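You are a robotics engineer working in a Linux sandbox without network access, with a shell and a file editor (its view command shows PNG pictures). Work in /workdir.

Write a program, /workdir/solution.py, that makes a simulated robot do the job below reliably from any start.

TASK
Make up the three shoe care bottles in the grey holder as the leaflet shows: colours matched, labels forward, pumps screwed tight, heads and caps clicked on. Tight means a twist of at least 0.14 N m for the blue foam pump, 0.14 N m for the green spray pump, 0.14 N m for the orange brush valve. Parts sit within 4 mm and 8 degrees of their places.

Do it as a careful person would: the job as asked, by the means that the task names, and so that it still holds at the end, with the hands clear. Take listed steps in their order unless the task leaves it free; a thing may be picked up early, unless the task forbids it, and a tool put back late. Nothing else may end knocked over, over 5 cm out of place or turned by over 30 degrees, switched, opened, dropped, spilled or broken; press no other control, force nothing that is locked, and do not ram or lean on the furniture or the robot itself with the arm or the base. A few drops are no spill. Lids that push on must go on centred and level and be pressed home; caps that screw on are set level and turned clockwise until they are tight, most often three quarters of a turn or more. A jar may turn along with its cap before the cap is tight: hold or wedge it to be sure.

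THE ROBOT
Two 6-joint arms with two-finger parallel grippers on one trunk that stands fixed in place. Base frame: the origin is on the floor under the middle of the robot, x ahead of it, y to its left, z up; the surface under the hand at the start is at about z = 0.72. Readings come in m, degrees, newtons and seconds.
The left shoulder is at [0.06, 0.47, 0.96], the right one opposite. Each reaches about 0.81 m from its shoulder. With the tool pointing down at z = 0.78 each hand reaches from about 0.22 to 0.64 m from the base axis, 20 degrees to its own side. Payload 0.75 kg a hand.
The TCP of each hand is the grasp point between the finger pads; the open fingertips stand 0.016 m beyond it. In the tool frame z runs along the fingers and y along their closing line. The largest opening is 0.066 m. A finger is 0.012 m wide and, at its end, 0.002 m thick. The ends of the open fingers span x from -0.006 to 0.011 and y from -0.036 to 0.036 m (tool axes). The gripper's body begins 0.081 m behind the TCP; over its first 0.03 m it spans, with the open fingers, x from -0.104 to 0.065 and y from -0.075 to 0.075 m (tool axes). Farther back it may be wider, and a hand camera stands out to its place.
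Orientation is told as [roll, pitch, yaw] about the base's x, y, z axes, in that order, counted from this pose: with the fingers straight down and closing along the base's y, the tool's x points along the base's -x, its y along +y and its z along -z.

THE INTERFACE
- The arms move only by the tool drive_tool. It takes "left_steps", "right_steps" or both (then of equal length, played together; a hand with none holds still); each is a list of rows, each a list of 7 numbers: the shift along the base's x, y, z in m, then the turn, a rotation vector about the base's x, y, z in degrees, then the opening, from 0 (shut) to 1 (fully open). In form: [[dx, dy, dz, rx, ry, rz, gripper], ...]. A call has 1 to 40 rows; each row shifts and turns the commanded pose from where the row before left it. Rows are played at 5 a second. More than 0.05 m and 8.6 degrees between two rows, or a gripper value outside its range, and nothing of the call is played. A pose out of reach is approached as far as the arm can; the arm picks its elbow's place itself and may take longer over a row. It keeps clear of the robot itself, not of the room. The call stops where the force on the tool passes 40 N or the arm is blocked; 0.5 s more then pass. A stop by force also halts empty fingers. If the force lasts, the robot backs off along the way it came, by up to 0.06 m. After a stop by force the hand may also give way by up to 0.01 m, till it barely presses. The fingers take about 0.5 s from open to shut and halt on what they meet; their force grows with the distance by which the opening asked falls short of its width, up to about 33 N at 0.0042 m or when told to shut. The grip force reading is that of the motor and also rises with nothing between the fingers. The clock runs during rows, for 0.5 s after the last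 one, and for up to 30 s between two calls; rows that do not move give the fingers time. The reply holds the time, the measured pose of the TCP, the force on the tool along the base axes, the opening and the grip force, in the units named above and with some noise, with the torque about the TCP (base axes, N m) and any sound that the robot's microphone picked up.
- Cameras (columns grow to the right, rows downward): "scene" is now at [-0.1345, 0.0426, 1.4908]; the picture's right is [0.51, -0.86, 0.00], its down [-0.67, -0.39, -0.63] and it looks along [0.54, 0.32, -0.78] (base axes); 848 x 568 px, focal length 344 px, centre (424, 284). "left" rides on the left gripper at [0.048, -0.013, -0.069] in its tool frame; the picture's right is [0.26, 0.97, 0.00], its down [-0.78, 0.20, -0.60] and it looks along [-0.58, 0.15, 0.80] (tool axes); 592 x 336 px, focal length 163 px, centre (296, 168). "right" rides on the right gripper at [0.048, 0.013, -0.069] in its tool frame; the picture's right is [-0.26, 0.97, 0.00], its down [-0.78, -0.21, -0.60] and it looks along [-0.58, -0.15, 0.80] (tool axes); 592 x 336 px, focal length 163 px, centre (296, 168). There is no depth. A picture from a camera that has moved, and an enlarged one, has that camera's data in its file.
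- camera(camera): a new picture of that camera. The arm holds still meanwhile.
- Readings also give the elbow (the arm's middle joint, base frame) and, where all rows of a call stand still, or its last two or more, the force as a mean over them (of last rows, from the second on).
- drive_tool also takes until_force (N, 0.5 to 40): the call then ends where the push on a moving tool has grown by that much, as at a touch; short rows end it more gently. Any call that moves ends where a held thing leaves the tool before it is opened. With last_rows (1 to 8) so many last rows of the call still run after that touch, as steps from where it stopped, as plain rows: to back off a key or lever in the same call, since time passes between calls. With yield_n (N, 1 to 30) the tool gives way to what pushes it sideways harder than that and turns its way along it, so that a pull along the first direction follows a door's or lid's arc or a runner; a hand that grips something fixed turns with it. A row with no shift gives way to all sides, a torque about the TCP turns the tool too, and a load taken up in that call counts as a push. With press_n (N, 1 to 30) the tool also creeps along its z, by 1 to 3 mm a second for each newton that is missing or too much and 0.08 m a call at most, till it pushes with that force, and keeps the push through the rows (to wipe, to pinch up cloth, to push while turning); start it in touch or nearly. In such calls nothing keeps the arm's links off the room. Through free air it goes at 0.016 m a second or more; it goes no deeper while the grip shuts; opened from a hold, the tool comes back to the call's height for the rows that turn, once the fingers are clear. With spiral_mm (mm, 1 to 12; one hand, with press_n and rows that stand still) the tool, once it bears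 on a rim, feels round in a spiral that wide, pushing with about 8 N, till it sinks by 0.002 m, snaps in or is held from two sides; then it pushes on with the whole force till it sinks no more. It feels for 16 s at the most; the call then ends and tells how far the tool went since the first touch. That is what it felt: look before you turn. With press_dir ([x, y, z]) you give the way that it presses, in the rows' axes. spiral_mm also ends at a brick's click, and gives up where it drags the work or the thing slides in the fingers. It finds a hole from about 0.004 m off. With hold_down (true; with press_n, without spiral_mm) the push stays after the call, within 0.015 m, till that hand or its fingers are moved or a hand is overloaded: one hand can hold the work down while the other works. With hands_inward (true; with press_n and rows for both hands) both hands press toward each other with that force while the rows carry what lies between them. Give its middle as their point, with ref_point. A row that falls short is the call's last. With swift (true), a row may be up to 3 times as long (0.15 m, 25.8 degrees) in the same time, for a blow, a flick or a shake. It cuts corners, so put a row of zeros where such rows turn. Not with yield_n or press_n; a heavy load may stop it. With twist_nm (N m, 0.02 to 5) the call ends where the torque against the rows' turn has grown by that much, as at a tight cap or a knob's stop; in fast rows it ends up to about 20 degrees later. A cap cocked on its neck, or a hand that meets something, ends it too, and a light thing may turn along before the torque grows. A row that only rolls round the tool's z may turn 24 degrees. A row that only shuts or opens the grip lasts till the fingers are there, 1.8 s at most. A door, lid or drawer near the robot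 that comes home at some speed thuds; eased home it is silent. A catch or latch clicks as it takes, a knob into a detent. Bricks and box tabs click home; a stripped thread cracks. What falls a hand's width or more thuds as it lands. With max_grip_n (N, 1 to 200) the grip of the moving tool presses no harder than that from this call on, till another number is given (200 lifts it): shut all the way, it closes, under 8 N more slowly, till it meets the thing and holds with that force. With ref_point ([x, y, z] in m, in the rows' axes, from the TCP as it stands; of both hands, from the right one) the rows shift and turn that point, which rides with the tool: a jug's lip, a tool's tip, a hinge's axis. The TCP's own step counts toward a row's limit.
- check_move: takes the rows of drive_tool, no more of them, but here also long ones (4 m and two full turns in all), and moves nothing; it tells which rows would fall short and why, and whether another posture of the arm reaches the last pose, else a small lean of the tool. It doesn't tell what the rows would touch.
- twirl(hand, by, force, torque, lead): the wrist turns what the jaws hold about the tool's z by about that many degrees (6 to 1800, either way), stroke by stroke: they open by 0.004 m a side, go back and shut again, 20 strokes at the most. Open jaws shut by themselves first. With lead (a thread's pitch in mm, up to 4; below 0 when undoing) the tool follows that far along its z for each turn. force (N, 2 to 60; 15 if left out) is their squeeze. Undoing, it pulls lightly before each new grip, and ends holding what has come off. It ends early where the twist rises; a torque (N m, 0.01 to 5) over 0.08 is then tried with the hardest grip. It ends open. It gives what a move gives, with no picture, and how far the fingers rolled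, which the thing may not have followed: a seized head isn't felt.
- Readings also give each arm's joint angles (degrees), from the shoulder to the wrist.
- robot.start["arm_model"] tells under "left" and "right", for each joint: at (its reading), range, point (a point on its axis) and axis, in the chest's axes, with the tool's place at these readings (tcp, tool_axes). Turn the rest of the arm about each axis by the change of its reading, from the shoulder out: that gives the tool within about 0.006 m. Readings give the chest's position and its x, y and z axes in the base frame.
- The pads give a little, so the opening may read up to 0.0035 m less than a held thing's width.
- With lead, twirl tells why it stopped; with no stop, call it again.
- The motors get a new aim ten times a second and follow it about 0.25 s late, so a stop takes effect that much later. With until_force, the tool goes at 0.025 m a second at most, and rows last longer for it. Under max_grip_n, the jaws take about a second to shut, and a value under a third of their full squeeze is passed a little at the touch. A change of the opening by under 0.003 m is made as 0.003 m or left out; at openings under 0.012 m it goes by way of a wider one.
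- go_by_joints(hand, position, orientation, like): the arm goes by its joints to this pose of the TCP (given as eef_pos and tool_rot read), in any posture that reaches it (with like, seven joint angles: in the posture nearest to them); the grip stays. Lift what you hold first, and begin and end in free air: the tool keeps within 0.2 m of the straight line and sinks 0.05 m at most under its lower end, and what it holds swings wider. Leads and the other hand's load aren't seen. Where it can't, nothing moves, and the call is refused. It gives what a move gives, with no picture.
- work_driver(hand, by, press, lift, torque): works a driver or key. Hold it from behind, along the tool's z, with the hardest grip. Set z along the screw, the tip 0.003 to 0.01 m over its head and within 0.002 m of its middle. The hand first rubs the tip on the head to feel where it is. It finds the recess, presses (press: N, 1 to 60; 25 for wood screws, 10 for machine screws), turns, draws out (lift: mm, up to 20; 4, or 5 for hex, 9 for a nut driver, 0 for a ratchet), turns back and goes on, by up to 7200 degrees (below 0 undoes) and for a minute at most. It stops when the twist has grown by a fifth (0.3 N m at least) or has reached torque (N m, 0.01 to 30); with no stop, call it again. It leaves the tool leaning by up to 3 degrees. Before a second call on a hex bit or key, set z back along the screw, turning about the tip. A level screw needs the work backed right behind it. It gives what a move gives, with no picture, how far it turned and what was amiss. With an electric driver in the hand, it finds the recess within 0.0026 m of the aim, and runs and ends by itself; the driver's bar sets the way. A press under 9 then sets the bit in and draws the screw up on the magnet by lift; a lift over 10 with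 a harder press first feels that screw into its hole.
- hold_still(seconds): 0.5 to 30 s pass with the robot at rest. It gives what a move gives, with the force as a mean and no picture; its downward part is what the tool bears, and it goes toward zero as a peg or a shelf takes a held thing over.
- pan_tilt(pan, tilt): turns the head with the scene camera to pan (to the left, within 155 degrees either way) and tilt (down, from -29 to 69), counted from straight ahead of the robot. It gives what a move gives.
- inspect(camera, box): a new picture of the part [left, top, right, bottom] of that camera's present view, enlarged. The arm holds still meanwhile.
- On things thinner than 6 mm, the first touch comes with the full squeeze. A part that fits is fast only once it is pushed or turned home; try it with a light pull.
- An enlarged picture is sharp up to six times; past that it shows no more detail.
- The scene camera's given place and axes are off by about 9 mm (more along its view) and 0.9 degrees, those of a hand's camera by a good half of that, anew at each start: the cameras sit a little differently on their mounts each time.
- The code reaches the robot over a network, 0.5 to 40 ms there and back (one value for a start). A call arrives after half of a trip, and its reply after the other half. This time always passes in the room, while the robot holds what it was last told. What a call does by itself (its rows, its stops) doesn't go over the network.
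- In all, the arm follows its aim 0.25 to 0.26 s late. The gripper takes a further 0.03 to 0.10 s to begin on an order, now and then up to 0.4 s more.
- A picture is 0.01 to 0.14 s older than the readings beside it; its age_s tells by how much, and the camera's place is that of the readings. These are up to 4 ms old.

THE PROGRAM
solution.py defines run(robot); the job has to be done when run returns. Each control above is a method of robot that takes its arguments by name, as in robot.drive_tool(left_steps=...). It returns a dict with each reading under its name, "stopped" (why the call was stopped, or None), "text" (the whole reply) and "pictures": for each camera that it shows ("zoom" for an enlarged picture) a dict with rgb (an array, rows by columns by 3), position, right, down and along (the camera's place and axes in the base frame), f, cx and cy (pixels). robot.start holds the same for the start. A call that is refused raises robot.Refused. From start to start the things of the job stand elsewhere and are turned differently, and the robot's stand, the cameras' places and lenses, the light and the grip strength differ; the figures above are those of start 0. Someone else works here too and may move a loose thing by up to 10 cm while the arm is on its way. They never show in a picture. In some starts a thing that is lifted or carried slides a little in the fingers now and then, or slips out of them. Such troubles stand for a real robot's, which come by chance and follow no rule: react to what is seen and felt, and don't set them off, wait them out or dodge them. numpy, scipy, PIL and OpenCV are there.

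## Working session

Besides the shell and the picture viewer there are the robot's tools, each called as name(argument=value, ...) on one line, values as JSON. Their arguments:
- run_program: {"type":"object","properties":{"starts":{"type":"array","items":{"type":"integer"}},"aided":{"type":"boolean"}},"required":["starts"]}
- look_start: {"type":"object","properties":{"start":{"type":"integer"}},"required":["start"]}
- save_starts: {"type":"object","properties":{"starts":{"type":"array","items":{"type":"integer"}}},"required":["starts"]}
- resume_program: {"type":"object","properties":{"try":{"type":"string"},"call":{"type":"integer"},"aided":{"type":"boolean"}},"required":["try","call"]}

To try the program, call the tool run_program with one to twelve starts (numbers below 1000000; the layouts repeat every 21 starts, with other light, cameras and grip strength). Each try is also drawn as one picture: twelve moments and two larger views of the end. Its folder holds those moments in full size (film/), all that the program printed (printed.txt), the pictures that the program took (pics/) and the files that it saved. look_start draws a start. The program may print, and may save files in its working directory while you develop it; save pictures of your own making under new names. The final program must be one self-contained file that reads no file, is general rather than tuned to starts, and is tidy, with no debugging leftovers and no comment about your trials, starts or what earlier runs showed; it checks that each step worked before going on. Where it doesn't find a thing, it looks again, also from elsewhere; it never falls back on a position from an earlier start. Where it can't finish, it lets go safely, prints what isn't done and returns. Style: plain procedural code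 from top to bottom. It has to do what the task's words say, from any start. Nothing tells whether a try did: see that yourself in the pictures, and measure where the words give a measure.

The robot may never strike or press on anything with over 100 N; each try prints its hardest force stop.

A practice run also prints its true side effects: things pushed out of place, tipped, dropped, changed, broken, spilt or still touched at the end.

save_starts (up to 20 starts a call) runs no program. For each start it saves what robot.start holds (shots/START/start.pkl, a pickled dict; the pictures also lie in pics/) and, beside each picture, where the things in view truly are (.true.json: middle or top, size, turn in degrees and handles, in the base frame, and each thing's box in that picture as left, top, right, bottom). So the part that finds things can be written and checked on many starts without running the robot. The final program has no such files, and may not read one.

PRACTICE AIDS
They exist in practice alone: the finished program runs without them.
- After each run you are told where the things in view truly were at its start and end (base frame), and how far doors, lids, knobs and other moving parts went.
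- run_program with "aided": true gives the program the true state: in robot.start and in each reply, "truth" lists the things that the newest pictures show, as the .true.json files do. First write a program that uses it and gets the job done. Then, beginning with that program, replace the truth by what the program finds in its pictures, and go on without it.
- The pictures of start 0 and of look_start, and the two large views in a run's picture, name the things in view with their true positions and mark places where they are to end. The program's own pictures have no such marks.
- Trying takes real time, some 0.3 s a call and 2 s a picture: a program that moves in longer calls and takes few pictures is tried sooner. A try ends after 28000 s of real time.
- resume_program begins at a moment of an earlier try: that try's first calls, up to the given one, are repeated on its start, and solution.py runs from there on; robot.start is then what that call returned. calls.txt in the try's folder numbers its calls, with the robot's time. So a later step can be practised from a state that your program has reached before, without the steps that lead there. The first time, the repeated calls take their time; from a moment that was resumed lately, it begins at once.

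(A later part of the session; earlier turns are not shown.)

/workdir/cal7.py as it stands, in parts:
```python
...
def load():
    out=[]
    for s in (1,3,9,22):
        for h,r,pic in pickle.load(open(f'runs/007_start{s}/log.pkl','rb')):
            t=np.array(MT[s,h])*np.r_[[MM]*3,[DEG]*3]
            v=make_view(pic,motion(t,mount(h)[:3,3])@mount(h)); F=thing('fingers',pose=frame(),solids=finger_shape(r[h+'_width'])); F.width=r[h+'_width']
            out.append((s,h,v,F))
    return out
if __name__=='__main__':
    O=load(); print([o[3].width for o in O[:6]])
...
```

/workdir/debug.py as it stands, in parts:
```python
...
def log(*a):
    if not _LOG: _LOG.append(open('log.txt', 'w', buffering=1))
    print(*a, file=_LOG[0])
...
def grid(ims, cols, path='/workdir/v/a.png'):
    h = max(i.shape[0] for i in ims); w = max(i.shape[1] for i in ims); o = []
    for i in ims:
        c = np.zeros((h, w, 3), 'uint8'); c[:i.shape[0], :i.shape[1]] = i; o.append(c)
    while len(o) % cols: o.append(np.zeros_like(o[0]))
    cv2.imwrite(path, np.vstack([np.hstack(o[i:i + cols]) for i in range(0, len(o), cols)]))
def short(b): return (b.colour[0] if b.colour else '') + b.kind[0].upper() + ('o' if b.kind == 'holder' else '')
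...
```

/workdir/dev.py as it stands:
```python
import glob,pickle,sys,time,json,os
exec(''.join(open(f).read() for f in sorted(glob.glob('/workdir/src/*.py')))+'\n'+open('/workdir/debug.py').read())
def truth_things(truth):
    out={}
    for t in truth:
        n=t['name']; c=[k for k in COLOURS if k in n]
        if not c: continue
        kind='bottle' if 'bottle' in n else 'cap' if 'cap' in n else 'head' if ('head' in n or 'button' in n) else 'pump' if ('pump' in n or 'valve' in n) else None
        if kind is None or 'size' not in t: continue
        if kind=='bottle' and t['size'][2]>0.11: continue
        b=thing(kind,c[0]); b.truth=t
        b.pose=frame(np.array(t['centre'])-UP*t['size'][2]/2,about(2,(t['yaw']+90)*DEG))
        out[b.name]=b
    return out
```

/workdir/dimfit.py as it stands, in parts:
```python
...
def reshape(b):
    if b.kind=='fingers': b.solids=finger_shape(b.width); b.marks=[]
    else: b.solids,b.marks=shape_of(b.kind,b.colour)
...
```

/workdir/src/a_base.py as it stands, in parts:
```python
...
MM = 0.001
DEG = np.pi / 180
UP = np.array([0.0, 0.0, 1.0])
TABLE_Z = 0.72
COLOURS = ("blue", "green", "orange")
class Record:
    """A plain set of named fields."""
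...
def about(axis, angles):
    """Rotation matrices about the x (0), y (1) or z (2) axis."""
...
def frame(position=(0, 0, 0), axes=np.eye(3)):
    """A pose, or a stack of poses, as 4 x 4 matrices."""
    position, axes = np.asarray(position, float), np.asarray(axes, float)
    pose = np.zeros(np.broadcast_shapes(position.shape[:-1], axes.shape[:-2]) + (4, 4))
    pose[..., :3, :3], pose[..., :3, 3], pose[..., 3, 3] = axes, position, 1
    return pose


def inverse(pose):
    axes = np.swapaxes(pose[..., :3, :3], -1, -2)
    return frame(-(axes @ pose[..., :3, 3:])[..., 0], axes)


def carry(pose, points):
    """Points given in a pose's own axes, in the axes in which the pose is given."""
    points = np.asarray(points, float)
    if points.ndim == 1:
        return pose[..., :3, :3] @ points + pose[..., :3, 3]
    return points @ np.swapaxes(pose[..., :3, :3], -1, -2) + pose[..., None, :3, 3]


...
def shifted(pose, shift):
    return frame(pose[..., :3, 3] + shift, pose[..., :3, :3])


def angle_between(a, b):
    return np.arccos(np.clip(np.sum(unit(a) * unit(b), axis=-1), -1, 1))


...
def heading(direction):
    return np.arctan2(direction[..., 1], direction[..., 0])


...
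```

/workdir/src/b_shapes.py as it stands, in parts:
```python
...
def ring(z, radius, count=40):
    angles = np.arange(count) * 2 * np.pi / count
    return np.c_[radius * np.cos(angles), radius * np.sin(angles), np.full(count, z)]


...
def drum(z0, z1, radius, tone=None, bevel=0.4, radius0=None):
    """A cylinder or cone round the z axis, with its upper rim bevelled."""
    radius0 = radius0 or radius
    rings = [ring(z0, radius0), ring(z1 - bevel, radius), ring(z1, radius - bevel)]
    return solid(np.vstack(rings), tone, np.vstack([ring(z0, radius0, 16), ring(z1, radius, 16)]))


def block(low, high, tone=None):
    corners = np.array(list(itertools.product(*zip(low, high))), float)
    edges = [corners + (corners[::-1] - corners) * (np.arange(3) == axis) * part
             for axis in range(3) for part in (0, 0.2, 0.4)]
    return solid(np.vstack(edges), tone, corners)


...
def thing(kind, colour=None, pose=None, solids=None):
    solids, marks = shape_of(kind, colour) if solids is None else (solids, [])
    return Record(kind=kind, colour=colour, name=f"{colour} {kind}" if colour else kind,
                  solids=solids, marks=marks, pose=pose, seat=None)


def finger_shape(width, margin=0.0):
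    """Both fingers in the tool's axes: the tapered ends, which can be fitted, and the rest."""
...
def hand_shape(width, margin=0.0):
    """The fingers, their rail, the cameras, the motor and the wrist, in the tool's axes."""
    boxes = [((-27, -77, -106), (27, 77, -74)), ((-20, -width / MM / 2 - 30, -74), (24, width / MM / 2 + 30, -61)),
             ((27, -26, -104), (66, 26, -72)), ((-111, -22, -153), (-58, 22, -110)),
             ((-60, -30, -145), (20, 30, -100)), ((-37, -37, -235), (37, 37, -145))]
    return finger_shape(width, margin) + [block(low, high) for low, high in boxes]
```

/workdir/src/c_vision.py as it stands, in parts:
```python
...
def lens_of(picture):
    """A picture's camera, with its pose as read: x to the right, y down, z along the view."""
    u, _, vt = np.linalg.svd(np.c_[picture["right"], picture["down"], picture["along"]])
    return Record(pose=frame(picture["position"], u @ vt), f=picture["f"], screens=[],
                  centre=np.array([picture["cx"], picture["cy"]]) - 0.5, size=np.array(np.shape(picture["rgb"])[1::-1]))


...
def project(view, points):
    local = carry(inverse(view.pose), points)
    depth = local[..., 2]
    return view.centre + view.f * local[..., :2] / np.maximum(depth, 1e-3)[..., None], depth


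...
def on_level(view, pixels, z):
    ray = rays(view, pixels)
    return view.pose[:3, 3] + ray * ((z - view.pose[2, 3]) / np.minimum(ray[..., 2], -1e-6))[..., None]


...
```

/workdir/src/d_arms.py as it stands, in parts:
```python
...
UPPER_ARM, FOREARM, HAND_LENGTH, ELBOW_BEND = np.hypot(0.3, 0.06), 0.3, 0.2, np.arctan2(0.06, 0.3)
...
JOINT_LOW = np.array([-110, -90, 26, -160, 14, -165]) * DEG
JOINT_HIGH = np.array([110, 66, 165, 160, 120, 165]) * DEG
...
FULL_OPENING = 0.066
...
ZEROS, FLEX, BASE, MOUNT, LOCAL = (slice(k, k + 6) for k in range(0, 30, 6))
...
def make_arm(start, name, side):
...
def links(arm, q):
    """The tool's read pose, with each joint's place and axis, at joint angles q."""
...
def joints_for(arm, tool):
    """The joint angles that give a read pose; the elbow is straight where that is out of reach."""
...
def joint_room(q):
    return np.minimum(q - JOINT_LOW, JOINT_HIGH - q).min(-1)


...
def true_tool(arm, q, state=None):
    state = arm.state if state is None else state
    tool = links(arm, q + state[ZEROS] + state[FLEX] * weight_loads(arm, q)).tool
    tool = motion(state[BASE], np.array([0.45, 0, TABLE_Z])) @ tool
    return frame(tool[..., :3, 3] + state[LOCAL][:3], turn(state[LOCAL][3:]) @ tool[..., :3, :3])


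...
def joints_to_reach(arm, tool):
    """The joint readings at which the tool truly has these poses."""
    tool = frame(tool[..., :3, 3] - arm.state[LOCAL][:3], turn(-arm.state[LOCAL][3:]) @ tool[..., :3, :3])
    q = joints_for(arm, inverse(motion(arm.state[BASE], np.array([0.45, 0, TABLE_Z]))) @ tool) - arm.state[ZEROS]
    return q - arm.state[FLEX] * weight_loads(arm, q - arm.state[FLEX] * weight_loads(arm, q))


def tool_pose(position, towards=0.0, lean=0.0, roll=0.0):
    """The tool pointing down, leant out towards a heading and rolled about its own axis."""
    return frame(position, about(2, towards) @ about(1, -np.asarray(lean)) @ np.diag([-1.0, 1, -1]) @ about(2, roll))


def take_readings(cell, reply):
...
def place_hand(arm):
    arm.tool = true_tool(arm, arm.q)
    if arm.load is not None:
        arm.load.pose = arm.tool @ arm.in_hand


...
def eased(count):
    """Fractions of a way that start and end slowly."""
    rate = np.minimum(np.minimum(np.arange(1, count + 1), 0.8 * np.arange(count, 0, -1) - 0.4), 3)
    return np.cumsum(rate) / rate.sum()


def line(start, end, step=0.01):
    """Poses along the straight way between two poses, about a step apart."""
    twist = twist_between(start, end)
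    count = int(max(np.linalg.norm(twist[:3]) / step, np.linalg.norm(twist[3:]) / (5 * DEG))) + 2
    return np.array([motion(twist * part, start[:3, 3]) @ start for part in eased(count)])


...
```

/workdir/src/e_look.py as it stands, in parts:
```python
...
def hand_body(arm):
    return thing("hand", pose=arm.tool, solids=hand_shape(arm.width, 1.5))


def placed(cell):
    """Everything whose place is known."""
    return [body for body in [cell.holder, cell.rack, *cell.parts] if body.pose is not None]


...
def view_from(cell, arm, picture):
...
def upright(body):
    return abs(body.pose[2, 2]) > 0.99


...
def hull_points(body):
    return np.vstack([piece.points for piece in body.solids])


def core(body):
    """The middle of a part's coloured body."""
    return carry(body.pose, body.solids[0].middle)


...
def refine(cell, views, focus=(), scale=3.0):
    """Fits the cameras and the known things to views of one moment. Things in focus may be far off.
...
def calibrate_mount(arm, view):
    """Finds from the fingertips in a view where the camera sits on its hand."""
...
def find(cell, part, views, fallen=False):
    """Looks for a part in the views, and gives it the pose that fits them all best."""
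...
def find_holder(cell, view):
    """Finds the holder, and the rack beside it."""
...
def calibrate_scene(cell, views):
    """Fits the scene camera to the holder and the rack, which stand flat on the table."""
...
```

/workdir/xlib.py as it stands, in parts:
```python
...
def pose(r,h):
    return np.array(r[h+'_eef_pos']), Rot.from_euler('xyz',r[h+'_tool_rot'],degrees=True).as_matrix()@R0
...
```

View /workdir/v/a.png

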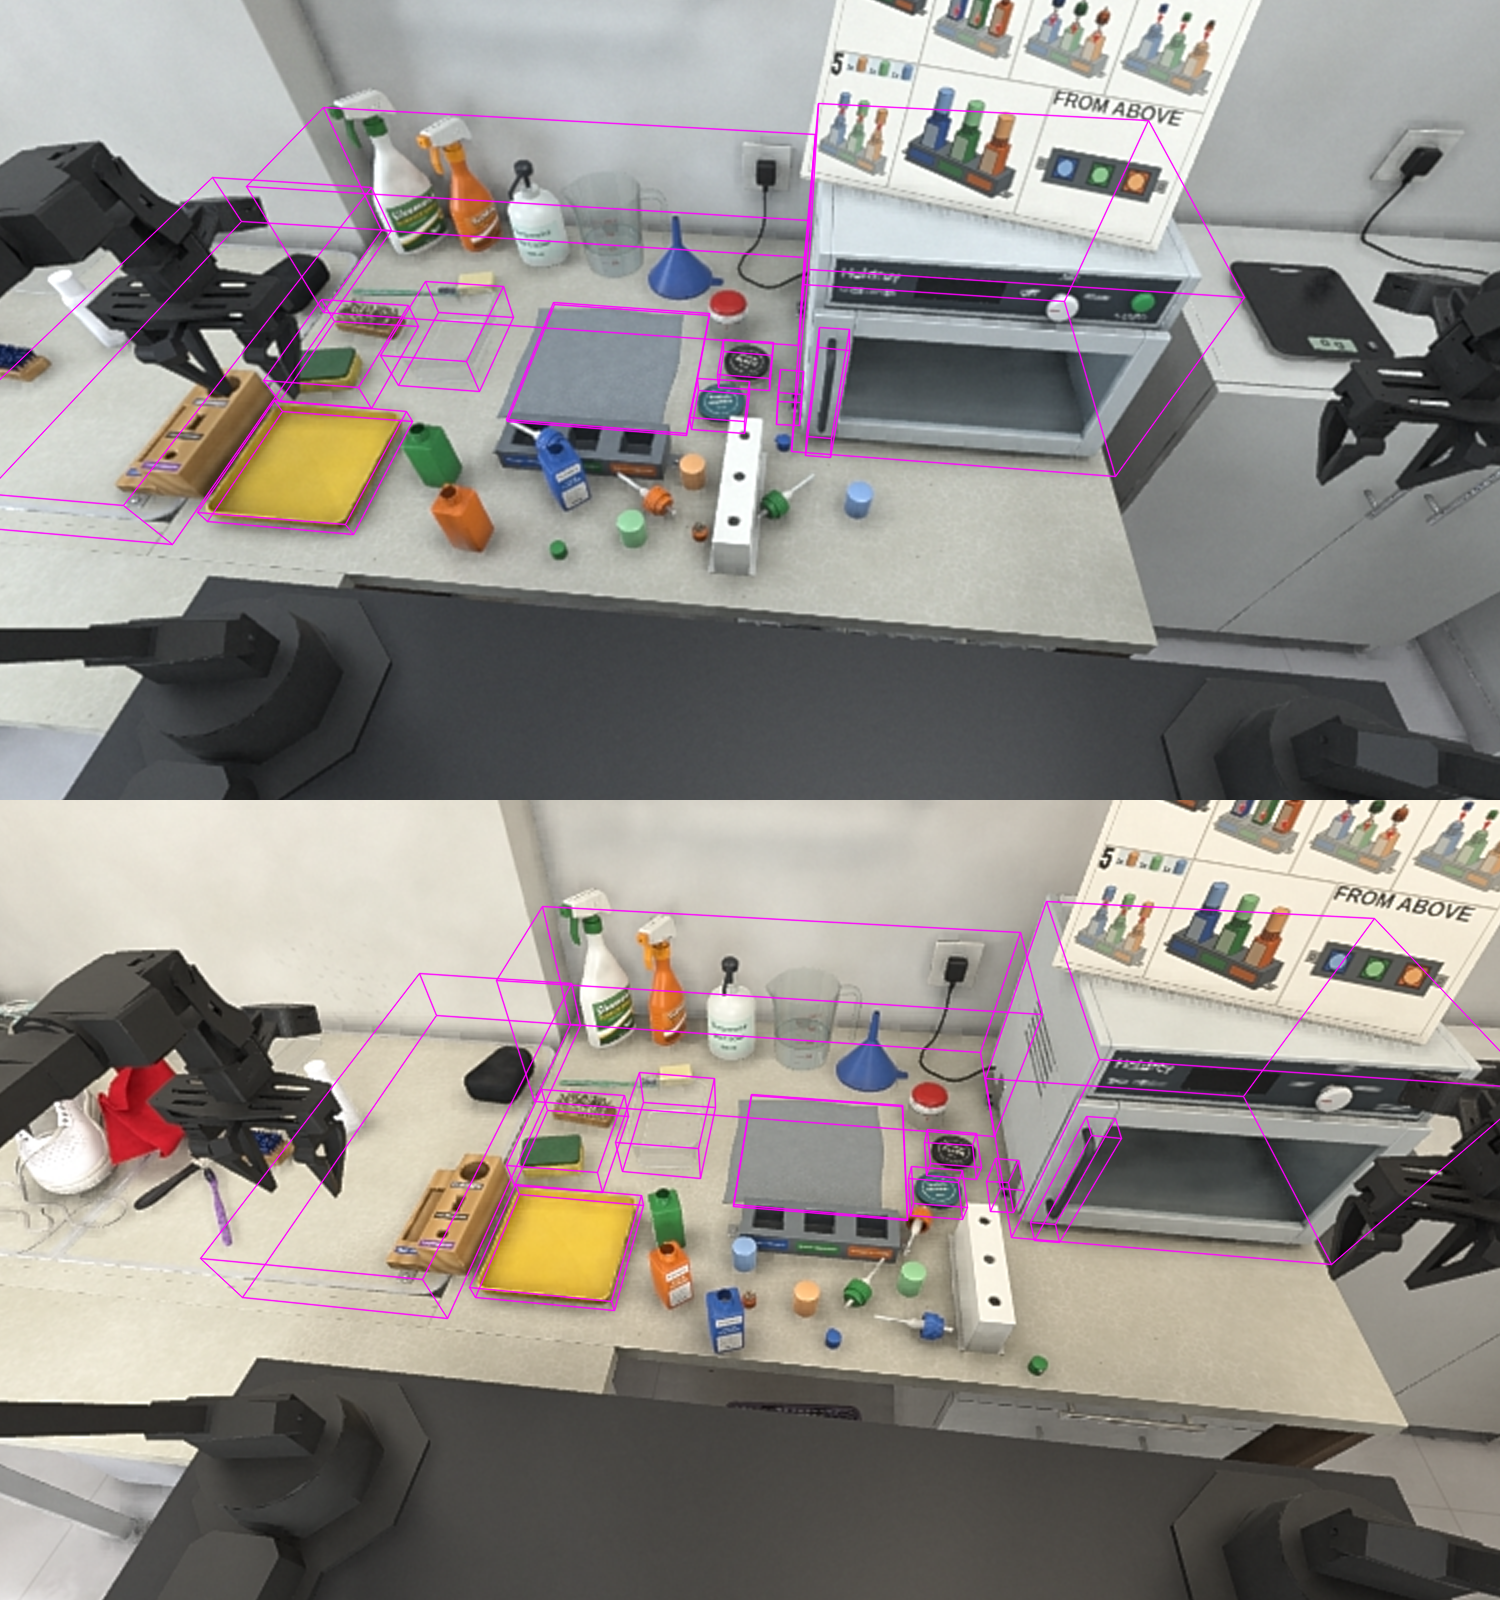

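```bash
cd /workdir && cat > t7.py <<'E'
from dev import *
start,truth,L=pickle.load(open(f'/workdir/runs/008_start1/log.pkl','rb'))
for t in truth:
    if not any(c in t['name'] for c in COLOURS): print({k:v for k,v in t.items() if k!='box'})
cell=Record(arms=[make_arm(start,'left',1),make_arm(start,'right',-1)],holder=thing('holder'),rack=thing('rack'),parts=[])
take_readings(cell,start)
for a in cell.arms: a.q=joints_for(a,tool_pose((0.28,0.5*a.side,1.03))); place_hand(a)
cell.lens=lens_of(L[0][2]); v=view_from(cell,None,L[0][2]); find_holder(cell,v)
views=[view_from(cell,None,l[2]) for l in L[1:7]]; calibrate_scene(cell,views)
def at(k,px,z): return (carry(inverse(cell.holder.pose),on_level(views[k],np.array(px,float),.72+z*MM))*1000).round()
print('dryer corner',at(5,(422,329),0),at(5,(422,329),10),'bracket',at(5,(337,197),0),at(5,(347,258),0),at(5,(388,262),0),at(5,(403,133),40))
print('cloth',at(4,(60,340),0),at(4,(638,340),0),at(4,(640,150),0),at(4,(112,0),0))
print('front edge',at(1,(400,490),0),at(2,(400,478),0),at(0,(300,488),0))
print('rack plate',at(2,(185,374),3),at(2,(314,384),3))
print('tab',at(4,(76,455),4),at(4,(85,415),4))
print('tub',at(3,(455,262),0),at(3,(645,262),0),at(3,(415,180),62),at(3,(660,190),62))
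E
python3 t7.py
```

```text
{'name': 'dryer dial', 'centre': [0.526, -0.6, 0.988], 'handles': [[0.523, -0.6, 0.988]], 'moves': 'turns', 'axis': [1.0, 0.0, 0.0], 'pivot': [0.539, -0.6, 0.988], 'now': 0.0, 'shut_open': [0.0, 180.0]}
{'name': 'dryer door', 'centre': [0.53, -0.517, 0.844], 'handles': [[0.49, -0.347, 0.848]], 'moves': 'turns', 'axis': [0.0, 0.0, 1.0], 'pivot': [0.524, -0.738, 0.732], 'now': 0.0, 'shut_open': [0.0, 110.0]}
{'name': 'dryer start key', 'centre': [0.532, -0.688, 0.996], 'handles': [[0.528, -0.688, 0.996]], 'moves': 'slides', 'axis': [1.0, 0.0, 0.0], 'now': -0.0, 'shut_open': [0.0, 0.004]}
{'name': 'yellow tray', 'centre': [0.405, 0.355, 0.731], 'size': [0.19, 0.195, 0.022], 'yaw': -90.0, 'tilt': 0, 'foot_top_z': [0.72, 0.742]}
dryer corner [  70. -311.   -0.] [  62. -307.   10.] bracket [ 152. -284.   -0.] [ 112. -283.   -0.] [ 111. -302.   -0.] [ 159. -304.   40.]
cloth [ 54. 151.  -0.] [ 76. -97.  -0.] [ 192. -102.   -0.] [272. 152.  -0.]
front edge [-216.    4.   -0.] [-215. -287.   -0.] [-218.  341.   -0.]
rack plate [-174. -196.    3.] [-173. -255.    3.]
tab [-10. 136.   4.] [ 11. 135.   4.]
tub [120. 297.  -0.] [128. 209.  -0.] [110. 305.  62.] [114. 195.  62.]
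```

```bash
cd /workdir && cat > t8.py <<'E'
from dev import *
LY=pickle.load(open('layouts.pkl','rb'))
for kind in ('bottle','pump','head','cap'):
    P=np.array([p[:3,3]-H for H,ps in LY.values() for n,p in ps.items() if kind in n])*1000
    A=np.array([p[:3,3] for H,ps in LY.values() for n,p in ps.items() if kind in n])*1000
    print(kind,P.min(0),P.max(0),A.min(0),A.max(0))
im=np.full((480,900,3),255,'uint8')
def px(p): return (int(350-p[1]*1000),int(200-p[0]*1000))
cv2.rectangle(im,px((.036,.115)),px((-.036,-.115)),(0,0,0)); cv2.rectangle(im,px((.027,-.203)),px((-.173,-.247)),(0,0,0))
for H,ps in LY.values():
    for n,p in ps.items():
        c={'bottle':(255,0,0),'pump':(0,160,0),'head':(0,0,255),'cap':(255,0,255)}[n.split()[1]]
        cv2.circle(im,px(p[:3,3]-H),3,c,-1)
        if 'pump' in n: cv2.line(im,px(p[:3,3]-H),px(carry(p,(0,0,-.064))-H),c)
cv2.imwrite('v/a.png',im)
print(sorted(set((round(H[0],2),round(H[1],2)) for H,_ in LY.values())))
E
python3 t8.py
```

```text
bottle [-199.  -82.    0.] [ 45. 231.   0.] [295. -81. 720.] [570. 483. 720.]
pump [-200.19 -353.21   16.48] [92.25 94.51 56.6 ] [ 267.81 -373.21  736.48] [608.25 323.13 776.6 ]
head [-197. -358.    0.] [ 54. 240.   0.] [ 276. -329.  720.] [574. 520. 720.]
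cap [-211. -383.    0.] [ 65. 220.   0.] [ 257. -369.  720.] [632. 340. 720.]
[(np.float64(0.47), np.float64(-0.02)), (np.float64(0.47), np.float64(0.08)), (np.float64(0.47), np.float64(0.13)), (np.float64(0.47), np.float64(0.28)), (np.float64(0.52), np.float64(-0.02)), (np.float64(0.52), np.float64(0.03)), (np.float64(0.52), np.float64(0.08)), (np.float64(0.57), np.float64(0.03))]
```

View /workdir/v/a.png

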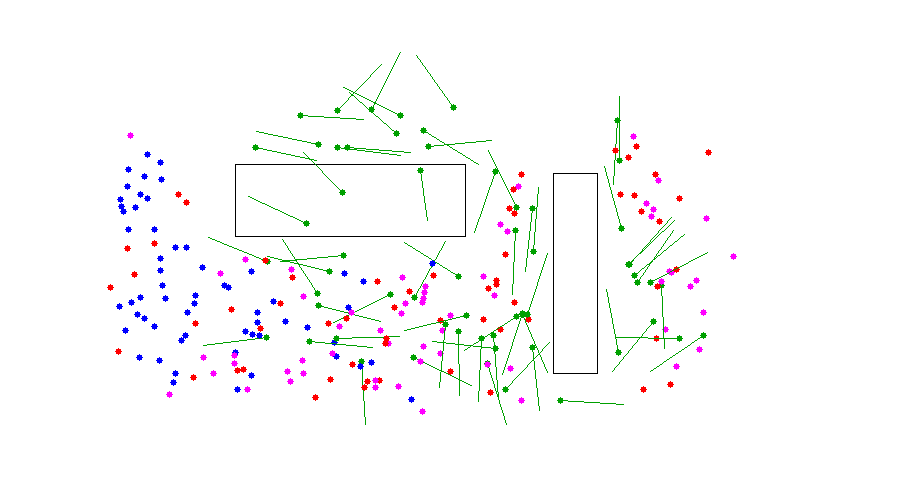

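```bash
cd /workdir && cat > src/f_plan.py <<'E'


# ---------------------------------------------------------------- planning

PAD = np.array([3.2, 0, 12]) * MM
FAR = 20 * MM
GAP = 3.5 * MM
BACK_OFF = 0.065
RISE = dict(bottle=0.05, pump=0.085, head=0.025, cap=0.04)
RELAY_COST = 2.5

# Where the pads may take a part: height on its axis and width (mm), cost, and whether it can be fitted so.
GRIP_PLACES = dict(bottle=[(56, 42, 0, True), (72, 42, 0.6, True)],
                   pump=[(9.5, 35.2, 0, True), (-8, 12.8, 1.5, False), (-32, 4.4, 3, False), (34, 6, 3.5, False)],
                   head=[(9, 21, 0, True)], cap=[(26, 34.4, 0, True)])

# What else stands at the bench, in the holder's axes (mm): tray, cloth, tins, tub, dryer, and the shelves of things round them.
BENCH = [((-160, 276, 0), (34, 474, 23)), ((54, -104, 0), (300, 152, 4)), ((152, -250, 0), (232, -170, 27)),
         ((105, 190, 0), (280, 315, 64)), ((52, -800, 0), (420, -298, 330)), ((85, -800, 0), (420, -290, 600)),
         ((11, -338, 40), (52, -316, 215)), ((105, -300, 0), (165, -280, 50)), ((55, 345, 0), (240, 490, 45)),
         ((260, -290, 0), (500, 520, 240)), ((-200, 490, 0), (500, 800, 110))]


def bench(holder):
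    bodies = [thing("bench", pose=holder.pose, solids=[block(low, high)]) for low, high in BENCH]
    return bodies + [thing("bench", pose=holder.pose @ frame((0.102, -0.18, 0)), solids=[drum(0, 26, 38)])]


def skin(solids, spacing):
    """Points spread over the faces of some solids."""
    points = []
    for piece in solids:
        hull = ConvexHull(piece.points)
        for triangle in piece.points[hull.simplices]:
            count = int(2 * np.linalg.norm(np.ptp(triangle, axis=0)) / spacing) + 1
            shares = [(i, j, count - i - j) for i in range(count + 1) for j in range(count + 1 - i)]
            points.append(np.array(shares) / count @ triangle)
        points.insert(0, piece.points[hull.vertices])
    points = np.vstack(points)
    return points[np.unique(np.round(points / spacing), axis=0, return_index=True)[1]]


def hand_skin():
    """Points on the shut hand, how each moves as it opens, and the margin that each is to keep."""
    left, knuckle = finger_shape(0)[2:]
    finger = np.vstack([left.points, skin([left], 4.5 * MM), skin([knuckle], 9 * MM)])
    rest = skin(hand_shape(FULL_OPENING)[4:], 14 * MM)
    points = np.vstack([finger, finger * (1, -1, 1), rest])
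    slide = np.outer(np.repeat([0.5, -0.5, 0], [len(finger), len(finger), len(rest)]), (0, 1, 0))
    return points, slide, np.interp(points[:, 2], (-0.15, -0.07, 0.016), (9 * MM, 5 * MM, 0.3 * MM))


HAND_POINTS, HAND_SLIDE, HAND_MARGINS = hand_skin()


def obstacles(cell, *but):
    return [body for body in placed(cell) + cell.bench if body not in but]


def clearance(points, bodies, margins=0.0, floor=TABLE_Z):
    """For each set of points, how far it keeps from the table and the bodies, up to FAR."""
    flat = points.reshape(-1, 3)
    least = flat[:, 2] - floor
    reach = FAR + np.max(margins)
    if len(flat):
        columns, low, high = flat.T.copy(), flat.min(0), flat.max(0)
    for body in bodies if len(flat) else []:
        extent = carry(body.pose, hull_points(body))
        near, (start, end) = slice(None), (extent.min(0) - reach, extent.max(0) + reach)
        if np.any(start > high) or np.any(end < low):
            continue
        near = np.flatnonzero((columns[2] < end[2]) & (columns[1] > start[1]) & (columns[1] < end[1]))
        near = near[(columns[0, near] > start[0]) & (columns[0, near] < end[0])]
        local = carry(inverse(body.pose), flat[near])
        for piece in body.solids:
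            least[near] = np.minimum(least[near], (piece.planes[:, :3] @ local.T + piece.planes[:, 3:]).max(0))
    return np.minimum((least.reshape(points.shape[:-1]) - margins).min(-1), FAR)


def hand_clearance(tools, openings, bodies, floor=TABLE_Z):
    openings = np.broadcast_to(openings, len(tools))
    return np.concatenate([clearance(carry(tools[k:k + 100], HAND_POINTS + openings[k:k + 100, None, None] * HAND_SLIDE),
                                     bodies, HAND_MARGINS, floor) for k in range(0, len(tools) or 1, 100)])


def posture_room(arm, q):
    """How far the joints are from their stops, and the hand's far camera from the forearm (an angle)."""
    chain = links(arm, q)
    camera = carry(chain.tool, np.array([(-0.111, 0, -0.153), (-0.06, 0, -0.153), (0.066, 0, -0.104)])) - chain.places[..., 3:4, :]
    return np.minimum(joint_room(q), angle_between(camera, -chain.axes[..., 3:4, :]).min(-1) - 22 * DEG)


def grips_of(part):
    """The ways to take a part: tool poses in its axes, by grip and by heading round it."""
    turns = np.arange(0, 360, 90 if part.kind == "bottle" else 15) * DEG
    rows = [(height * MM, width * MM, cost, fits, lean * DEG)
            for height, width, cost, fits in GRIP_PLACES[part.kind] for lean in range(-140, 141, 10)]
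    height, width, cost, fits, lean = map(np.array, zip(*rows))
    tools = tool_pose(np.outer(height, UP)[:, None], turns, lean[:, None]) @ frame(-PAD)
    alone = thing(part.kind, part.colour, frame())
    keep = hand_clearance(tools[:, 0], width + 2 * GAP, [alone], -1) > 1.5 * MM
    return Record(tools=tools[keep], width=width[keep], cost=cost[keep], fits=fits[keep], lean=lean[keep])


def hold_costs(arm, grips, pose, rise, bodies=None, wanted=True):
    """What it costs to come in, take a part at this pose and lift it (or the reverse), by grip and heading.

    Without bodies only the arm's reach counts.
    """
    tools = pose @ grips.tools
    ends = np.stack([tools, tools @ frame((0, 0, -BACK_OFF)), shifted(tools, rise * UP)])
    q = joints_to_reach(arm, ends)
    room = np.where(np.abs(q - q[0]).max((0, -1)) < 40 * DEG, posture_room(arm, q).min(0), -1)
    slope = np.abs(tools[..., 2, 1])
    costs = 1.5 * np.exp(-room.clip(0) / (6 * DEG)) + 0.8 * (1 + tools[..., 2, 2]) + 3 * slope ** 2 + grips.cost[:, None]
    alive = np.nonzero((room > 2.5 * DEG) & (tools[..., 2, 2] < 0.1) & (slope < 0.75) & np.reshape(wanted, (-1, 1)))
    least = np.full(len(alive[0]), FAR)
    for back, lift in ((0, 0), (1, 0), (0.25, 0), (0.6, 0), (0, 0.3), (0, 1)) if bodies is not None else ():
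        moved = shifted(tools[alive] @ frame((0, 0, -back * BACK_OFF)), lift * rise * UP)
        openings = grips.width[alive[0]] + (0 if lift else 2 * GAP)
        least = np.minimum(least, hand_clearance(moved, openings, bodies, TABLE_Z - 1.5 * MM) - 3 * MM * back)
        alive, least = tuple(index[least > 0] for index in alive), least[least > 0]
    result = np.full(costs.shape, np.inf)
    result[alive] = costs[alive] + 2.5 * np.exp(-least / (2.5 * MM))
    return result


def free_spots(cell, part, bodies):
    """Poses on the open table where a part could be put down, each with a cost."""
    spots = carry(cell.holder.pose, np.mgrid[-0.175:0:0.025, -0.46:0.25:0.025, 0:1].reshape(3, -1).T)
    if part.kind == "pump":
        axes = about(2, np.arange(0, 360, 30) * DEG) @ about(1, np.pi / 2)
    else:
        axes = about(2, np.arange(0, 360, 15 if part.kind == "bottle" else 360) * DEG)
    centre = part.solids[0].middle
    lift = ((centre - hull_points(part)) @ axes[0, 2]).max()
    poses = frame(spots[:, None] + lift * UP - axes @ centre, axes)
    halo = np.vstack([ring(0.008, 0.04, 16), ring(0.008, 0.02, 8)])
    tip = carry(poses, hull_points(part)[hull_points(part)[:, 2].argmin()] * (0, 0, 1) * np.array([[0.6], [1.0]]))
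    room = clearance(spots[:, None] + halo, bodies, floor=0)[:, None]
    costs = np.where(room > -8 * MM, 1.0 - room / FAR, np.inf) + np.where(clearance(tip, bodies, floor=0) > 12 * MM, 0, np.inf)
    return poses, costs


def best_hold(start, end):
    """The cheapest arm and grip that serve at both ends, from two lists of hold costs."""
    total = np.array([a.min(1) + b.min(1) for a, b in zip(start, end)])
    arm, grip = np.unravel_index(total.argmin(), total.shape)
    return Record(cost=total[arm, grip], arm=arm, grip=grip, start=start[arm][grip].argmin(), end=end[arm][grip].argmin())


def plan_move(cell, part, goal=None, keep_clear=()):
    """How to take a part to its goal, or to a free spot from which that is easier. None if there is no way.

    Without a goal it is to go to a free spot that is clear of the further bodies, too.
    """
    grips, bodies, rise = part.grips, obstacles(cell, part), RISE[part.kind]
    start = [hold_costs(arm, grips, part.pose, 0.04, bodies) for arm in cell.arms]
    for arm, grip, turned in part.failed:
        start[arm][grip, turned] += 1.5
    if not np.isfinite(start).any():
        return None
    best = Record(cost=np.inf)
    if goal is not None:
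        end = [hold_costs(arm, grips, goal, rise, bodies, grips.fits) for arm in cell.arms]
        best = best_hold(start, end)
        best.pose, best.final = goal, True
        if best.cost < RELAY_COST + np.min(start) + np.min(end) + 1.5:
            return best if np.isfinite(best.cost) else None
    bodies = bodies + list(keep_clear)
    poses, costs = free_spots(cell, part, bodies)
    spots = poses[:, 0, :3, 3]
    distances = np.array([np.linalg.norm(spots[:, :2] - arm.shoulder[:2], axis=1) for arm in cell.arms])
    strain = (np.maximum(distances - 0.48, 0) / 0.1) ** 2
    usable = [np.min(start, axis=(1, 2)), np.min(end, axis=(1, 2)) if goal is not None else np.zeros(2)]
    merit = costs.min(1) + sum((strain + each[:, None]).min(0) for each in usable) + 0.5 * np.linalg.norm(spots - core(part), axis=1)
    options = []
    for _ in range(5):
        spot = merit.argmin()
        merit[np.linalg.norm(spots - spots[spot], axis=1) < 0.06] = np.inf
        options += [(poses[spot, k], costs[spot, k]) for k in np.flatnonzero(np.isfinite(costs[spot]))]

    def by_way_of(pose, cost, around):
        wanted = [np.isfinite(each).any(1) for each in start]
        wanted = wanted if goal is None else [w | np.isfinite(each).any(1) for w, each in zip(wanted, end)]
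        there = [hold_costs(arm, grips, pose, 0.04, around, w | (goal is None)) for arm, w in zip(cell.arms, wanted)]
        plan = best_hold(start, there)
        onward = np.min(there) if goal is None else best_hold(there, end).cost
        plan.cost, plan.pose, plan.final = plan.cost + cost + RELAY_COST + min(onward, 20), pose, False
        return plan

    bounds = [by_way_of(*option, None).cost for option in options]
    for k in np.argsort(bounds)[:8]:
        if bounds[k] + 0.7 < best.cost:
            best = min(best, by_way_of(*options[k], bodies), key=lambda plan: plan.cost)
    return best if np.isfinite(best.cost) else None


def raised(arm, q, angle):
    """The joints with the hand lifted from the shoulder, and still pointing the same way."""
    tool, wrist = links(arm, q).tool, links(arm, q - angle * (np.arange(6) == 1)).places[3]
    lifted = joints_for(arm, frame(wrist + tool[:3, 2] * HAND_LENGTH, tool[:3, :3]))
    return np.clip(lifted, JOINT_LOW, JOINT_HIGH) if np.abs(lifted - q).max() < 50 * DEG else q - angle * (np.arange(6) == 1)


def plan_path(cell, arm, goal, opening):
    """A clear path of joint angles to the goal, which keeps a held bottle upright. None if there is none."""
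    bodies = obstacles(cell, arm.load) + [hand_body(other) for other in cell.arms if other is not arm]
    best, best_merit = None, 0
    for first, last in sorted(itertools.product((0, 5, 11, 19, 30), repeat=2), key=lambda pair: max(pair) + sum(pair)):
        nodes = np.array([arm.q, raised(arm, arm.q, first * DEG), raised(arm, goal, last * DEG), goal])
        marks = np.r_[0, np.cumsum(np.abs(np.diff(nodes, axis=0) * (1, 1.4, 1, 0.45, 0.6, 0.3)).max(1) + 1e-6)]
        pace = (2.4 if arm.load is not None else 3.4) * DEG
        path, fine = (np.array([np.interp(shares * marks[-1], marks, joint) for joint in nodes.T]).T
                      for shares in (eased(int(marks[-1] / pace) + 3), np.linspace(0, 1, int(marks[-1] / DEG) + 2)))
        if arm.load is not None and arm.load.kind == "bottle":
            path[:-1], fine = keep_upright(arm, path[:-1]), keep_upright(arm, fine)
        chain = links(arm, fine + arm.state[ZEROS])
        tools = np.array([true_tool(arm, q) for q in fine])
        forearm = np.linspace(chain.places[:, 2], chain.places[:, 3], 8, axis=1)
        least = np.minimum(hand_clearance(tools, opening, bodies), clearance(forearm, bodies, 0.045))
        if arm.load is not None:
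            least = np.minimum(least, clearance(carry(tools @ arm.in_hand, arm.load.skin), bodies))
        travelled = np.r_[0, np.cumsum(np.linalg.norm(np.diff(tools[:, :3, 3], axis=0), axis=1) + 0.1 * np.abs(np.diff(fine, axis=0)).max(1))]
        allowed = np.minimum(0.9 * FAR, np.minimum(least[0] + 0.15 * travelled, least[-1] + 0.15 * (travelled[-1] - travelled)))
        smooth = np.abs(np.diff(np.vstack([arm.q, path]), axis=0)).max() < 25 * DEG
        room = posture_room(arm, fine)
        if smooth and room.min() >= min(room[0], room[-1], 0) - 1 * DEG:
            if np.all(least >= allowed - 1 * MM):
                return path
            merit = (least - np.minimum(allowed - 1 * MM, 3 * MM)).min()
            best, best_merit = (path, merit) if merit > best_merit else (best, best_merit)
    return best


def keep_upright(arm, path):
    """The path with the hand turned about the wrist so that its load stands plumb."""
    tools = np.array([true_tool(arm, q) for q in path])
    tilts = Rotation.from_rotvec(np.cross((tools @ arm.in_hand)[:, :3, 2], UP)).as_matrix()
    wrists = carry(tools, (0, 0, -HAND_LENGTH))
    return joints_to_reach(arm, frame(wrists, tilts @ tools[:, :3, :3]) @ frame((0, 0, HAND_LENGTH)))
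E
cat > t9.py <<'E'
from dev import *
LY=pickle.load(open('layouts.pkl','rb'))
print(len(HAND_POINTS))
start=pickle.load(open('shots/0/start.pkl','rb'))
def make(s):
    H,ps=LY[s]
    cell=Record(arms=[make_arm(start,'left',1),make_arm(start,'right',-1)],holder=thing('holder',pose=frame(H)),rack=thing('rack',pose=frame(H+(-.073,-.225,0))),parts=[thing(k,c,ps[f'{c} {k}']) for k in ('bottle','pump','head','cap') for c in COLOURS])
    cell.bench=bench(cell.holder)
    for p in cell.parts: p.grips=G[p.name]; p.failed=[]
    return cell
G={f'{c} {k}':grips_of(thing(k,c)) for k in ('bottle','pump','head','cap') for c in COLOURS}
def goal_of(cell,p):
    return cell.holder.pose@frame((0,.075*(1-COLOURS.index(p.colour)),dict(bottle=3,pump=3+90,head=3+88+29,cap=3+88+18)[p.kind]*MM))
if __name__=='__main__':
  for k in ('bottle','pump','head','cap'): print(k,(G['blue '+k].lean/DEG).round().tolist())
  for s in map(int,sys.argv[1:]):
    cell=make(s); t=time.time(); out=[]
    for p in cell.parts:
        txt=short(p)+':'
        for n in range(3):
            plan=plan_move(cell,p,goal_of(cell,p))
            if plan is None: txt+='NONE'; break
            txt+='%s%d%s(%.1f)'%('LR'[plan.arm],round(p.grips.lean[plan.grip]/DEG),'' if p.grips.fits[plan.grip] else 'w%d'%(p.grips.width[plan.grip]*1000),plan.cost); p.pose=plan.pose
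            if plan.final: break
        p.pose=goal_of(cell,p); out.append(txt)
    print(s,' '.join(out),'%.0fs'%(time.time()-t),flush=True)
E
time python3 t9.py 0 1 3
```

```text
1107
bottle [-140.0, -130.0, -120.0, -110.0, -100.0, -90.0, -80.0, -70.0, -60.0, -50.0, -40.0, -30.0, -20.0, -10.0, 0.0, 10.0, 20.0, 30.0, 40.0, 50.0, 60.0, 70.0, 80.0, 90.0, 100.0, 110.0, 120.0, 130.0, 140.0, -140.0, -130.0, -120.0, -110.0, -100.0, -90.0, -80.0, -70.0, -60.0, -50.0, -40.0, -30.0, -20.0, -10.0, 0.0, 10.0, 20.0, 30.0, 40.0, 50.0, 60.0, 70.0, 80.0, 90.0, 100.0, 110.0, 120.0, 130.0, 140.0]
pump [-140.0, -130.0, -120.0, -110.0, -100.0, -90.0, -80.0, -70.0, -60.0, -50.0, -40.0, -30.0, -20.0, -10.0, 0.0, 10.0, 20.0, 30.0, 40.0, 50.0, 60.0, 70.0, 80.0, 90.0, 100.0, 110.0, 120.0, 130.0, 140.0, -140.0, -130.0, -120.0, -110.0, -100.0, -90.0, -80.0, -70.0, -60.0, 70.0, 80.0, 90.0, 100.0, 110.0, 120.0, 130.0, 140.0, -20.0, -10.0, 0.0, 10.0, 20.0]
head [-140.0, -130.0, -120.0, -110.0, -100.0, -90.0, -80.0, -70.0, -60.0, -50.0, -40.0, -30.0, -20.0, -10.0, 0.0, 10.0, 20.0, 30.0, 40.0, 50.0, 60.0, 70.0, 80.0, 90.0, 100.0, 110.0, 120.0, 130.0, 140.0]
cap [-140.0, -130.0, -120.0, -110.0, -100.0, -90.0, -80.0, -70.0, -60.0, -50.0, -40.0, -30.0, -20.0, -10.0, 0.0, 10.0, 20.0, 30.0, 40.0, 50.0, 60.0, 70.0, 80.0, 90.0, 100.0, 110.0, 120.0, 130.0, 140.0]
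0 bB:L0(0.1) gB:L-10(0.2) oB:L-10(0.1) bP:NONE gP:R-110(5.9)L-50(1.0) oP:L-90(6.0)L50(1.2) bH:NONE gH:L0(0.7) oH:L20(1.2) bC:L40(1.1) gC:L0(0.2) oC:L0(0.8) 6s
1 bB:L20(0.2) gB:L-20(0.8) oB:L10(2.7)R-10(0.1) bP:R-90(5.1)L-40(0.8) gP:NONE oP:NONE bH:R30(1.7) gH:R-10(1.0) oH:R-40(1.8) bC:R30(0.5) gC:R10(0.7) oC:R-10(0.2) 5s
3 bB:L-30(0.4) gB:L-40(2.6) oB:L0(3.2)R30(0.5) bP:R90(3.7)R50(1.1) gP:R-70(1.2) oP:NONE bH:L20(1.3) gH:R20(1.3) oH:R-30(1.7) bC:L20(0.4) gC:R20(0.5) oC:R20(0.3) 5s
real	0m16.522s
user	0m23.354s
sys	0m0.323s
```

```bash
cd /workdir && sed -i 's/(-8, 12.8, 1.5, False)/(-10, 12.8, 1.5, False)/' src/f_plan.py && cat > t10.py <<'E'
from t9 import *
g=G['blue pump']
for w in np.unique(g.width): print(w,(g.lean[g.width==w]/DEG).round().tolist())
for s in range(20):
    cell=make(s); out=[]
    for p in cell.parts:
        def best(bodies):
            c=np.array([hold_costs(a,p.grips,p.pose,.04,bodies) for a in cell.arms]); a,g,h=np.unravel_index(c.argmin(),c.shape)
            return '-' if not np.isfinite(c.min()) else '%.1f%s'%(c.min(),'' if p.grips.fits[g] else 'w%d'%(p.grips.width[g]*1000))
        fixed=[cell.holder,cell.rack]+cell.bench
        future=[thing(q.kind,q.colour,goal_of(cell,q)) for q in cell.parts if q is not p and ('bottle','pump','head','cap').index(q.kind)<=('bottle','pump','head','cap').index(p.kind)]
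        r=(best(obstacles(cell,p)),best(fixed),best(fixed+future))
        if any(x=='-' or 'w' in x or float(x)>2.5 for x in r): out.append(short(p)+str(((core(p)-cell.holder.pose[:3,3])[:2]*1000).round().astype(int).tolist())+'/'.join(r))
    print(s,*out,flush=True)
E
time OMP_NUM_THREADS=1 OPENBLAS_NUM_THREADS=1 python3 t10.py
```

```text
1107
0.0044 [-140.0, -130.0, -120.0, -110.0, -100.0, -90.0, -80.0, -70.0, -60.0, 70.0, 80.0, 90.0, 100.0, 110.0, 120.0, 130.0, 140.0]
0.006 [-20.0, -10.0, 0.0, 10.0, 20.0]
0.0128 [-140.0, -130.0, -120.0, -110.0, -100.0, 110.0, 120.0, 130.0, 140.0]
0.0352 [-140.0, -130.0, -120.0, -110.0, -100.0, -90.0, -80.0, -70.0, -60.0, -50.0, -40.0, -30.0, -20.0, -10.0, 0.0, 10.0, 20.0, 30.0, 40.0, 50.0, 60.0, 70.0, 80.0, 90.0, 100.0, 110.0, 120.0, 130.0, 140.0]
0 bP[-27, 35]0.1/0.0/- bH[43, -278]-/-/-
1 gP[54, 22]-/-/- oP[81, -59]1.5/1.5/-
2 bP[2, 2]3.8w4/3.8w4/- oP[-65, 75]-/0.8/0.8 gH[26, -305]-/-/-
3 oP[37, -149]6.1w4/6.1w4/-
4 bP[88, -269]-/-/- oP[-16, -170]3.5/3.5/-
5 bP[83, 19]1.4/1.4/- oP[-138, -182]4.6w4/3.1w12/3.1w12 oC[14, -168]2.8/2.8/2.8
6 gP[53, -69]-/-/- oP[85, 59]-/-/- bH[54, -286]-/-/- gH[-8, -159]0.8/0.8/- gC[-9, -303]-/-/-
7 bP[54, 12]-/-/- oP[-55, -3]-/2.8w12/3.5w12 oH[50, -265]-/-/-
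8 oP[54, 22]-/-/- gH[-60, 85]-/0.3/0.6 oH[-11, -291]-/-/-
9 gP[-90, -282]1.9w12/1.1/1.1 oH[-43, 196]2.9/0.3/0.3
10 bP[1, -183]3.8w4/3.8w4/3.8w4 gP[-162, -270]3.0/3.0/3.0 bH[6, -270]-/-/- bC[64, -283]-/-/-
11 gP[85, -109]2.9/2.9/- gH[48, -358]-/-/-
12 bP[54, 103]-/-/- gC[19, -308]-/-/-
13 bP[-136, 74]5.7w12/0.0/0.0 gH[5, -284]-/-/-
14 bP[-60, -182]5.8w4/5.8w4/-
15 bP[36, -70]0.5/0.5/- bH[11, -163]1.0/1.0/-
16 bP[60, -54]4.1w12/4.1w12/- oP[31, -269]-/-/- gH[-123, 155]-/0.3/0.3
17 gP[-37, -274]-/-/-
18 gP[74, -66]-/-/- oP[-74, 12]-/0.4/0.7 gC[-3, -296]-/-/-
19 bC[-16, -301]-/0.5/0.5
real	0m56.613s
user	0m55.854s
sys	0m0.740s
```

```bash
cd /workdir && export OMP_NUM_THREADS=1 OPENBLAS_NUM_THREADS=1 && cat > t11.py <<'E'
from t9 import *
cases=[(0,'blue head'),(2,'green head'),(6,'blue head'),(6,'green cap'),(7,'orange head'),(8,'orange head'),(10,'blue head'),(10,'blue cap'),(11,'green head'),(12,'green cap'),(13,'green head'),(18,'green cap')]
for s,n in cases:
    cell=make(s); p=[p for p in cell.parts if p.name==n][0]; fixed=[cell.holder,cell.rack]+cell.bench; txt=''
    for taus in ((0,),(-15,15)):
        res=[]
        for h in ((9,13) if p.kind=='head' else (26,34)):
          for tau in taus:
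            L,Hd=np.meshgrid(np.arange(-70,71,5)*DEG,np.arange(0,360,5)*DEG); L=L.ravel();Hd=Hd.ravel()
            tools=frame(p.pose[:3,3]+UP*h*MM,about(2,Hd)@about(0,tau*DEG))@tool_pose((0,0,0),0,L)@frame(-PAD)
            for a in cell.arms:
                ok=posture_room(a,joints_to_reach(a,tools))>2*DEG
                if not ok.any(): continue
                c=hand_clearance(tools[ok],(21 if p.kind=='head' else 34.4)*MM+6*MM,fixed,0); k=c.argmax()
                res.append((c[k],a.name[0],h,tau,round(L[ok][k]/DEG),round(Hd[ok][k]/DEG),(c>0).sum(),tools[ok][k]))
        r=max(res,key=lambda r:r[0]); w=[hand_clearance(r[-1][None],(21 if p.kind=='head' else 34.4)*MM+6*MM,[b],0)[0] for b in fixed]
        txt+=' | %.1f %s h%d t%d lean%d hd%d n%d by%s'%(r[0]*1000,*r[1:-1],np.argsort(w)[:2]-2)
    print(s,n,((core(p)-cell.holder.pose[:3,3])[:2]*1000).round(),txt,flush=True)
E
python3 t11.py
```

```text
1107
0 blue head [  43. -278.]  | -10.6 r h9 t0 lean-70 hd215 n0 by[6 4] | -9.2 l h13 t15 lean-25 hd130 n0 by[-1  4]
2 green head [  26. -305.]  | 3.6 r h9 t0 lean-70 hd200 n5 by[-1  6] | 7.5 r h9 t-15 lean-70 hd225 n11 by[6 4]
6 blue head [  54. -286.]  | -7.7 r h13 t0 lean-30 hd125 n0 by[-1  4] | -6.1 r h13 t15 lean-25 hd140 n0 by[-1  4]
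6 green cap [  -9. -303.]  | 6.0 r h26 t0 lean-70 hd220 n22 by[ 6 -2] | 10.6 r h34 t-15 lean-40 hd175 n54 by[-1  6]
7 orange head [  50. -265.]  | -8.0 r h13 t0 lean-20 hd135 n0 by[-1  4] | -4.0 r h13 t15 lean-15 hd145 n0 by[-1  5]
8 orange head [ -11. -291.]  | 9.0 r h9 t0 lean-60 hd230 n22 by[ 6 -2] | 11.6 r h9 t-15 lean-70 hd230 n22 by[ 6 -2]
10 blue head [   6. -270.]  | 3.2 r h13 t0 lean-70 hd220 n8 by[ 6 -1] | 7.0 r h13 t-15 lean-70 hd215 n8 by[-1  6]
10 blue cap [  64. -283.]  | -3.3 r h34 t0 lean-40 hd135 n0 by[-1  4] | -4.7 r h34 t-15 lean-35 hd125 n0 by[ 6 -1]
11 green head [  48. -358.]  | -2.2 r h9 t0 lean-70 hd180 n0 by[4 6] | -2.2 r h9 t15 lean-70 hd180 n0 by[4 6]
12 green cap [  19. -308.]  | -2.3 r h26 t0 lean-70 hd220 n0 by[6 4] | 2.6 r h26 t-15 lean-70 hd220 n10 by[6 4]
13 green head [   5. -284.]  | 6.9 r h9 t0 lean-70 hd215 n11 by[ 6 -1] | 11.9 r h9 t-15 lean-70 hd210 n18 by[ 6 -1]
18 green cap [  -3. -296.]  | 1.2 r h34 t0 lean-35 hd180 n5 by[-1  6] | 8.8 r h34 t-15 lean-40 hd180 n15 by[ 6 -1]
```

```bash
cd /workdir && export OMP_NUM_THREADS=1 OPENBLAS_NUM_THREADS=1 && cat > t12.py <<'E'
from dev import *
os.chdir('/workdir/v')
ims=[]
def wire(v,cell,k=1):
    im=cv2.resize(v.rgb,None,fx=k,fy=k,interpolation=cv2.INTER_CUBIC)[...,::-1].copy()
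    for lo,hi in BENCH[4:8]:
        c=np.array(list(itertools.product(*zip(lo,hi))))*MM
        for i in range(8):
            for b in (1,2,4):
                if not i&b:
                    px,z=project(v,carry(cell.holder.pose,np.linspace(c[i],c[i|b],40))); px=((px[z>.02]+.5)*k).astype(np.int32)
                    if len(px)>1: cv2.polylines(im,[px],False,(255,0,255),1,cv2.LINE_AA)
    return im
for run_ in ('008_start0','008_start1'):
    start,truth,L=pickle.load(open(f'/workdir/runs/{run_}/log.pkl','rb'))
    cell=Record(arms=[make_arm(start,'left',1),make_arm(start,'right',-1)],holder=thing('holder'),rack=thing('rack'),parts=[thing(k,c) for k in ('bottle','cap','head') for c in COLOURS])
    take_readings(cell,start)
    for a in cell.arms: a.q=joints_for(a,tool_pose((0.28,0.5*a.side,1.03))); place_hand(a)
    cell.lens=lens_of(L[0][2]); v=view_from(cell,None,L[0][2]); find_holder(cell,v)
    views=[view_from(cell,None,l[2]) for l in L[1:7]]; print(calibrate_scene(cell,views)); v.pose=cell.lens.pose
    for p in cell.parts: find(cell,p,views)
    ims.append(wire(views[5],cell))
    for k in range(13,len(L),2):
        arm=cell.arms[L[k][0]=='right']; take_readings(cell,L[k][1])
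        if not arm.state.any(): calibrate_mount(arm,view_from(cell,arm,L[k+1][2]))
        vs=[view_from(cell,arm,L[k+j][2]) for j in (0,1)]; refine(cell,vs)
        if k==17: ims.append(wire(vs[0],cell,1.6))
grid(ims,2)
E
python3 t12.py
```

```text
True
True
```

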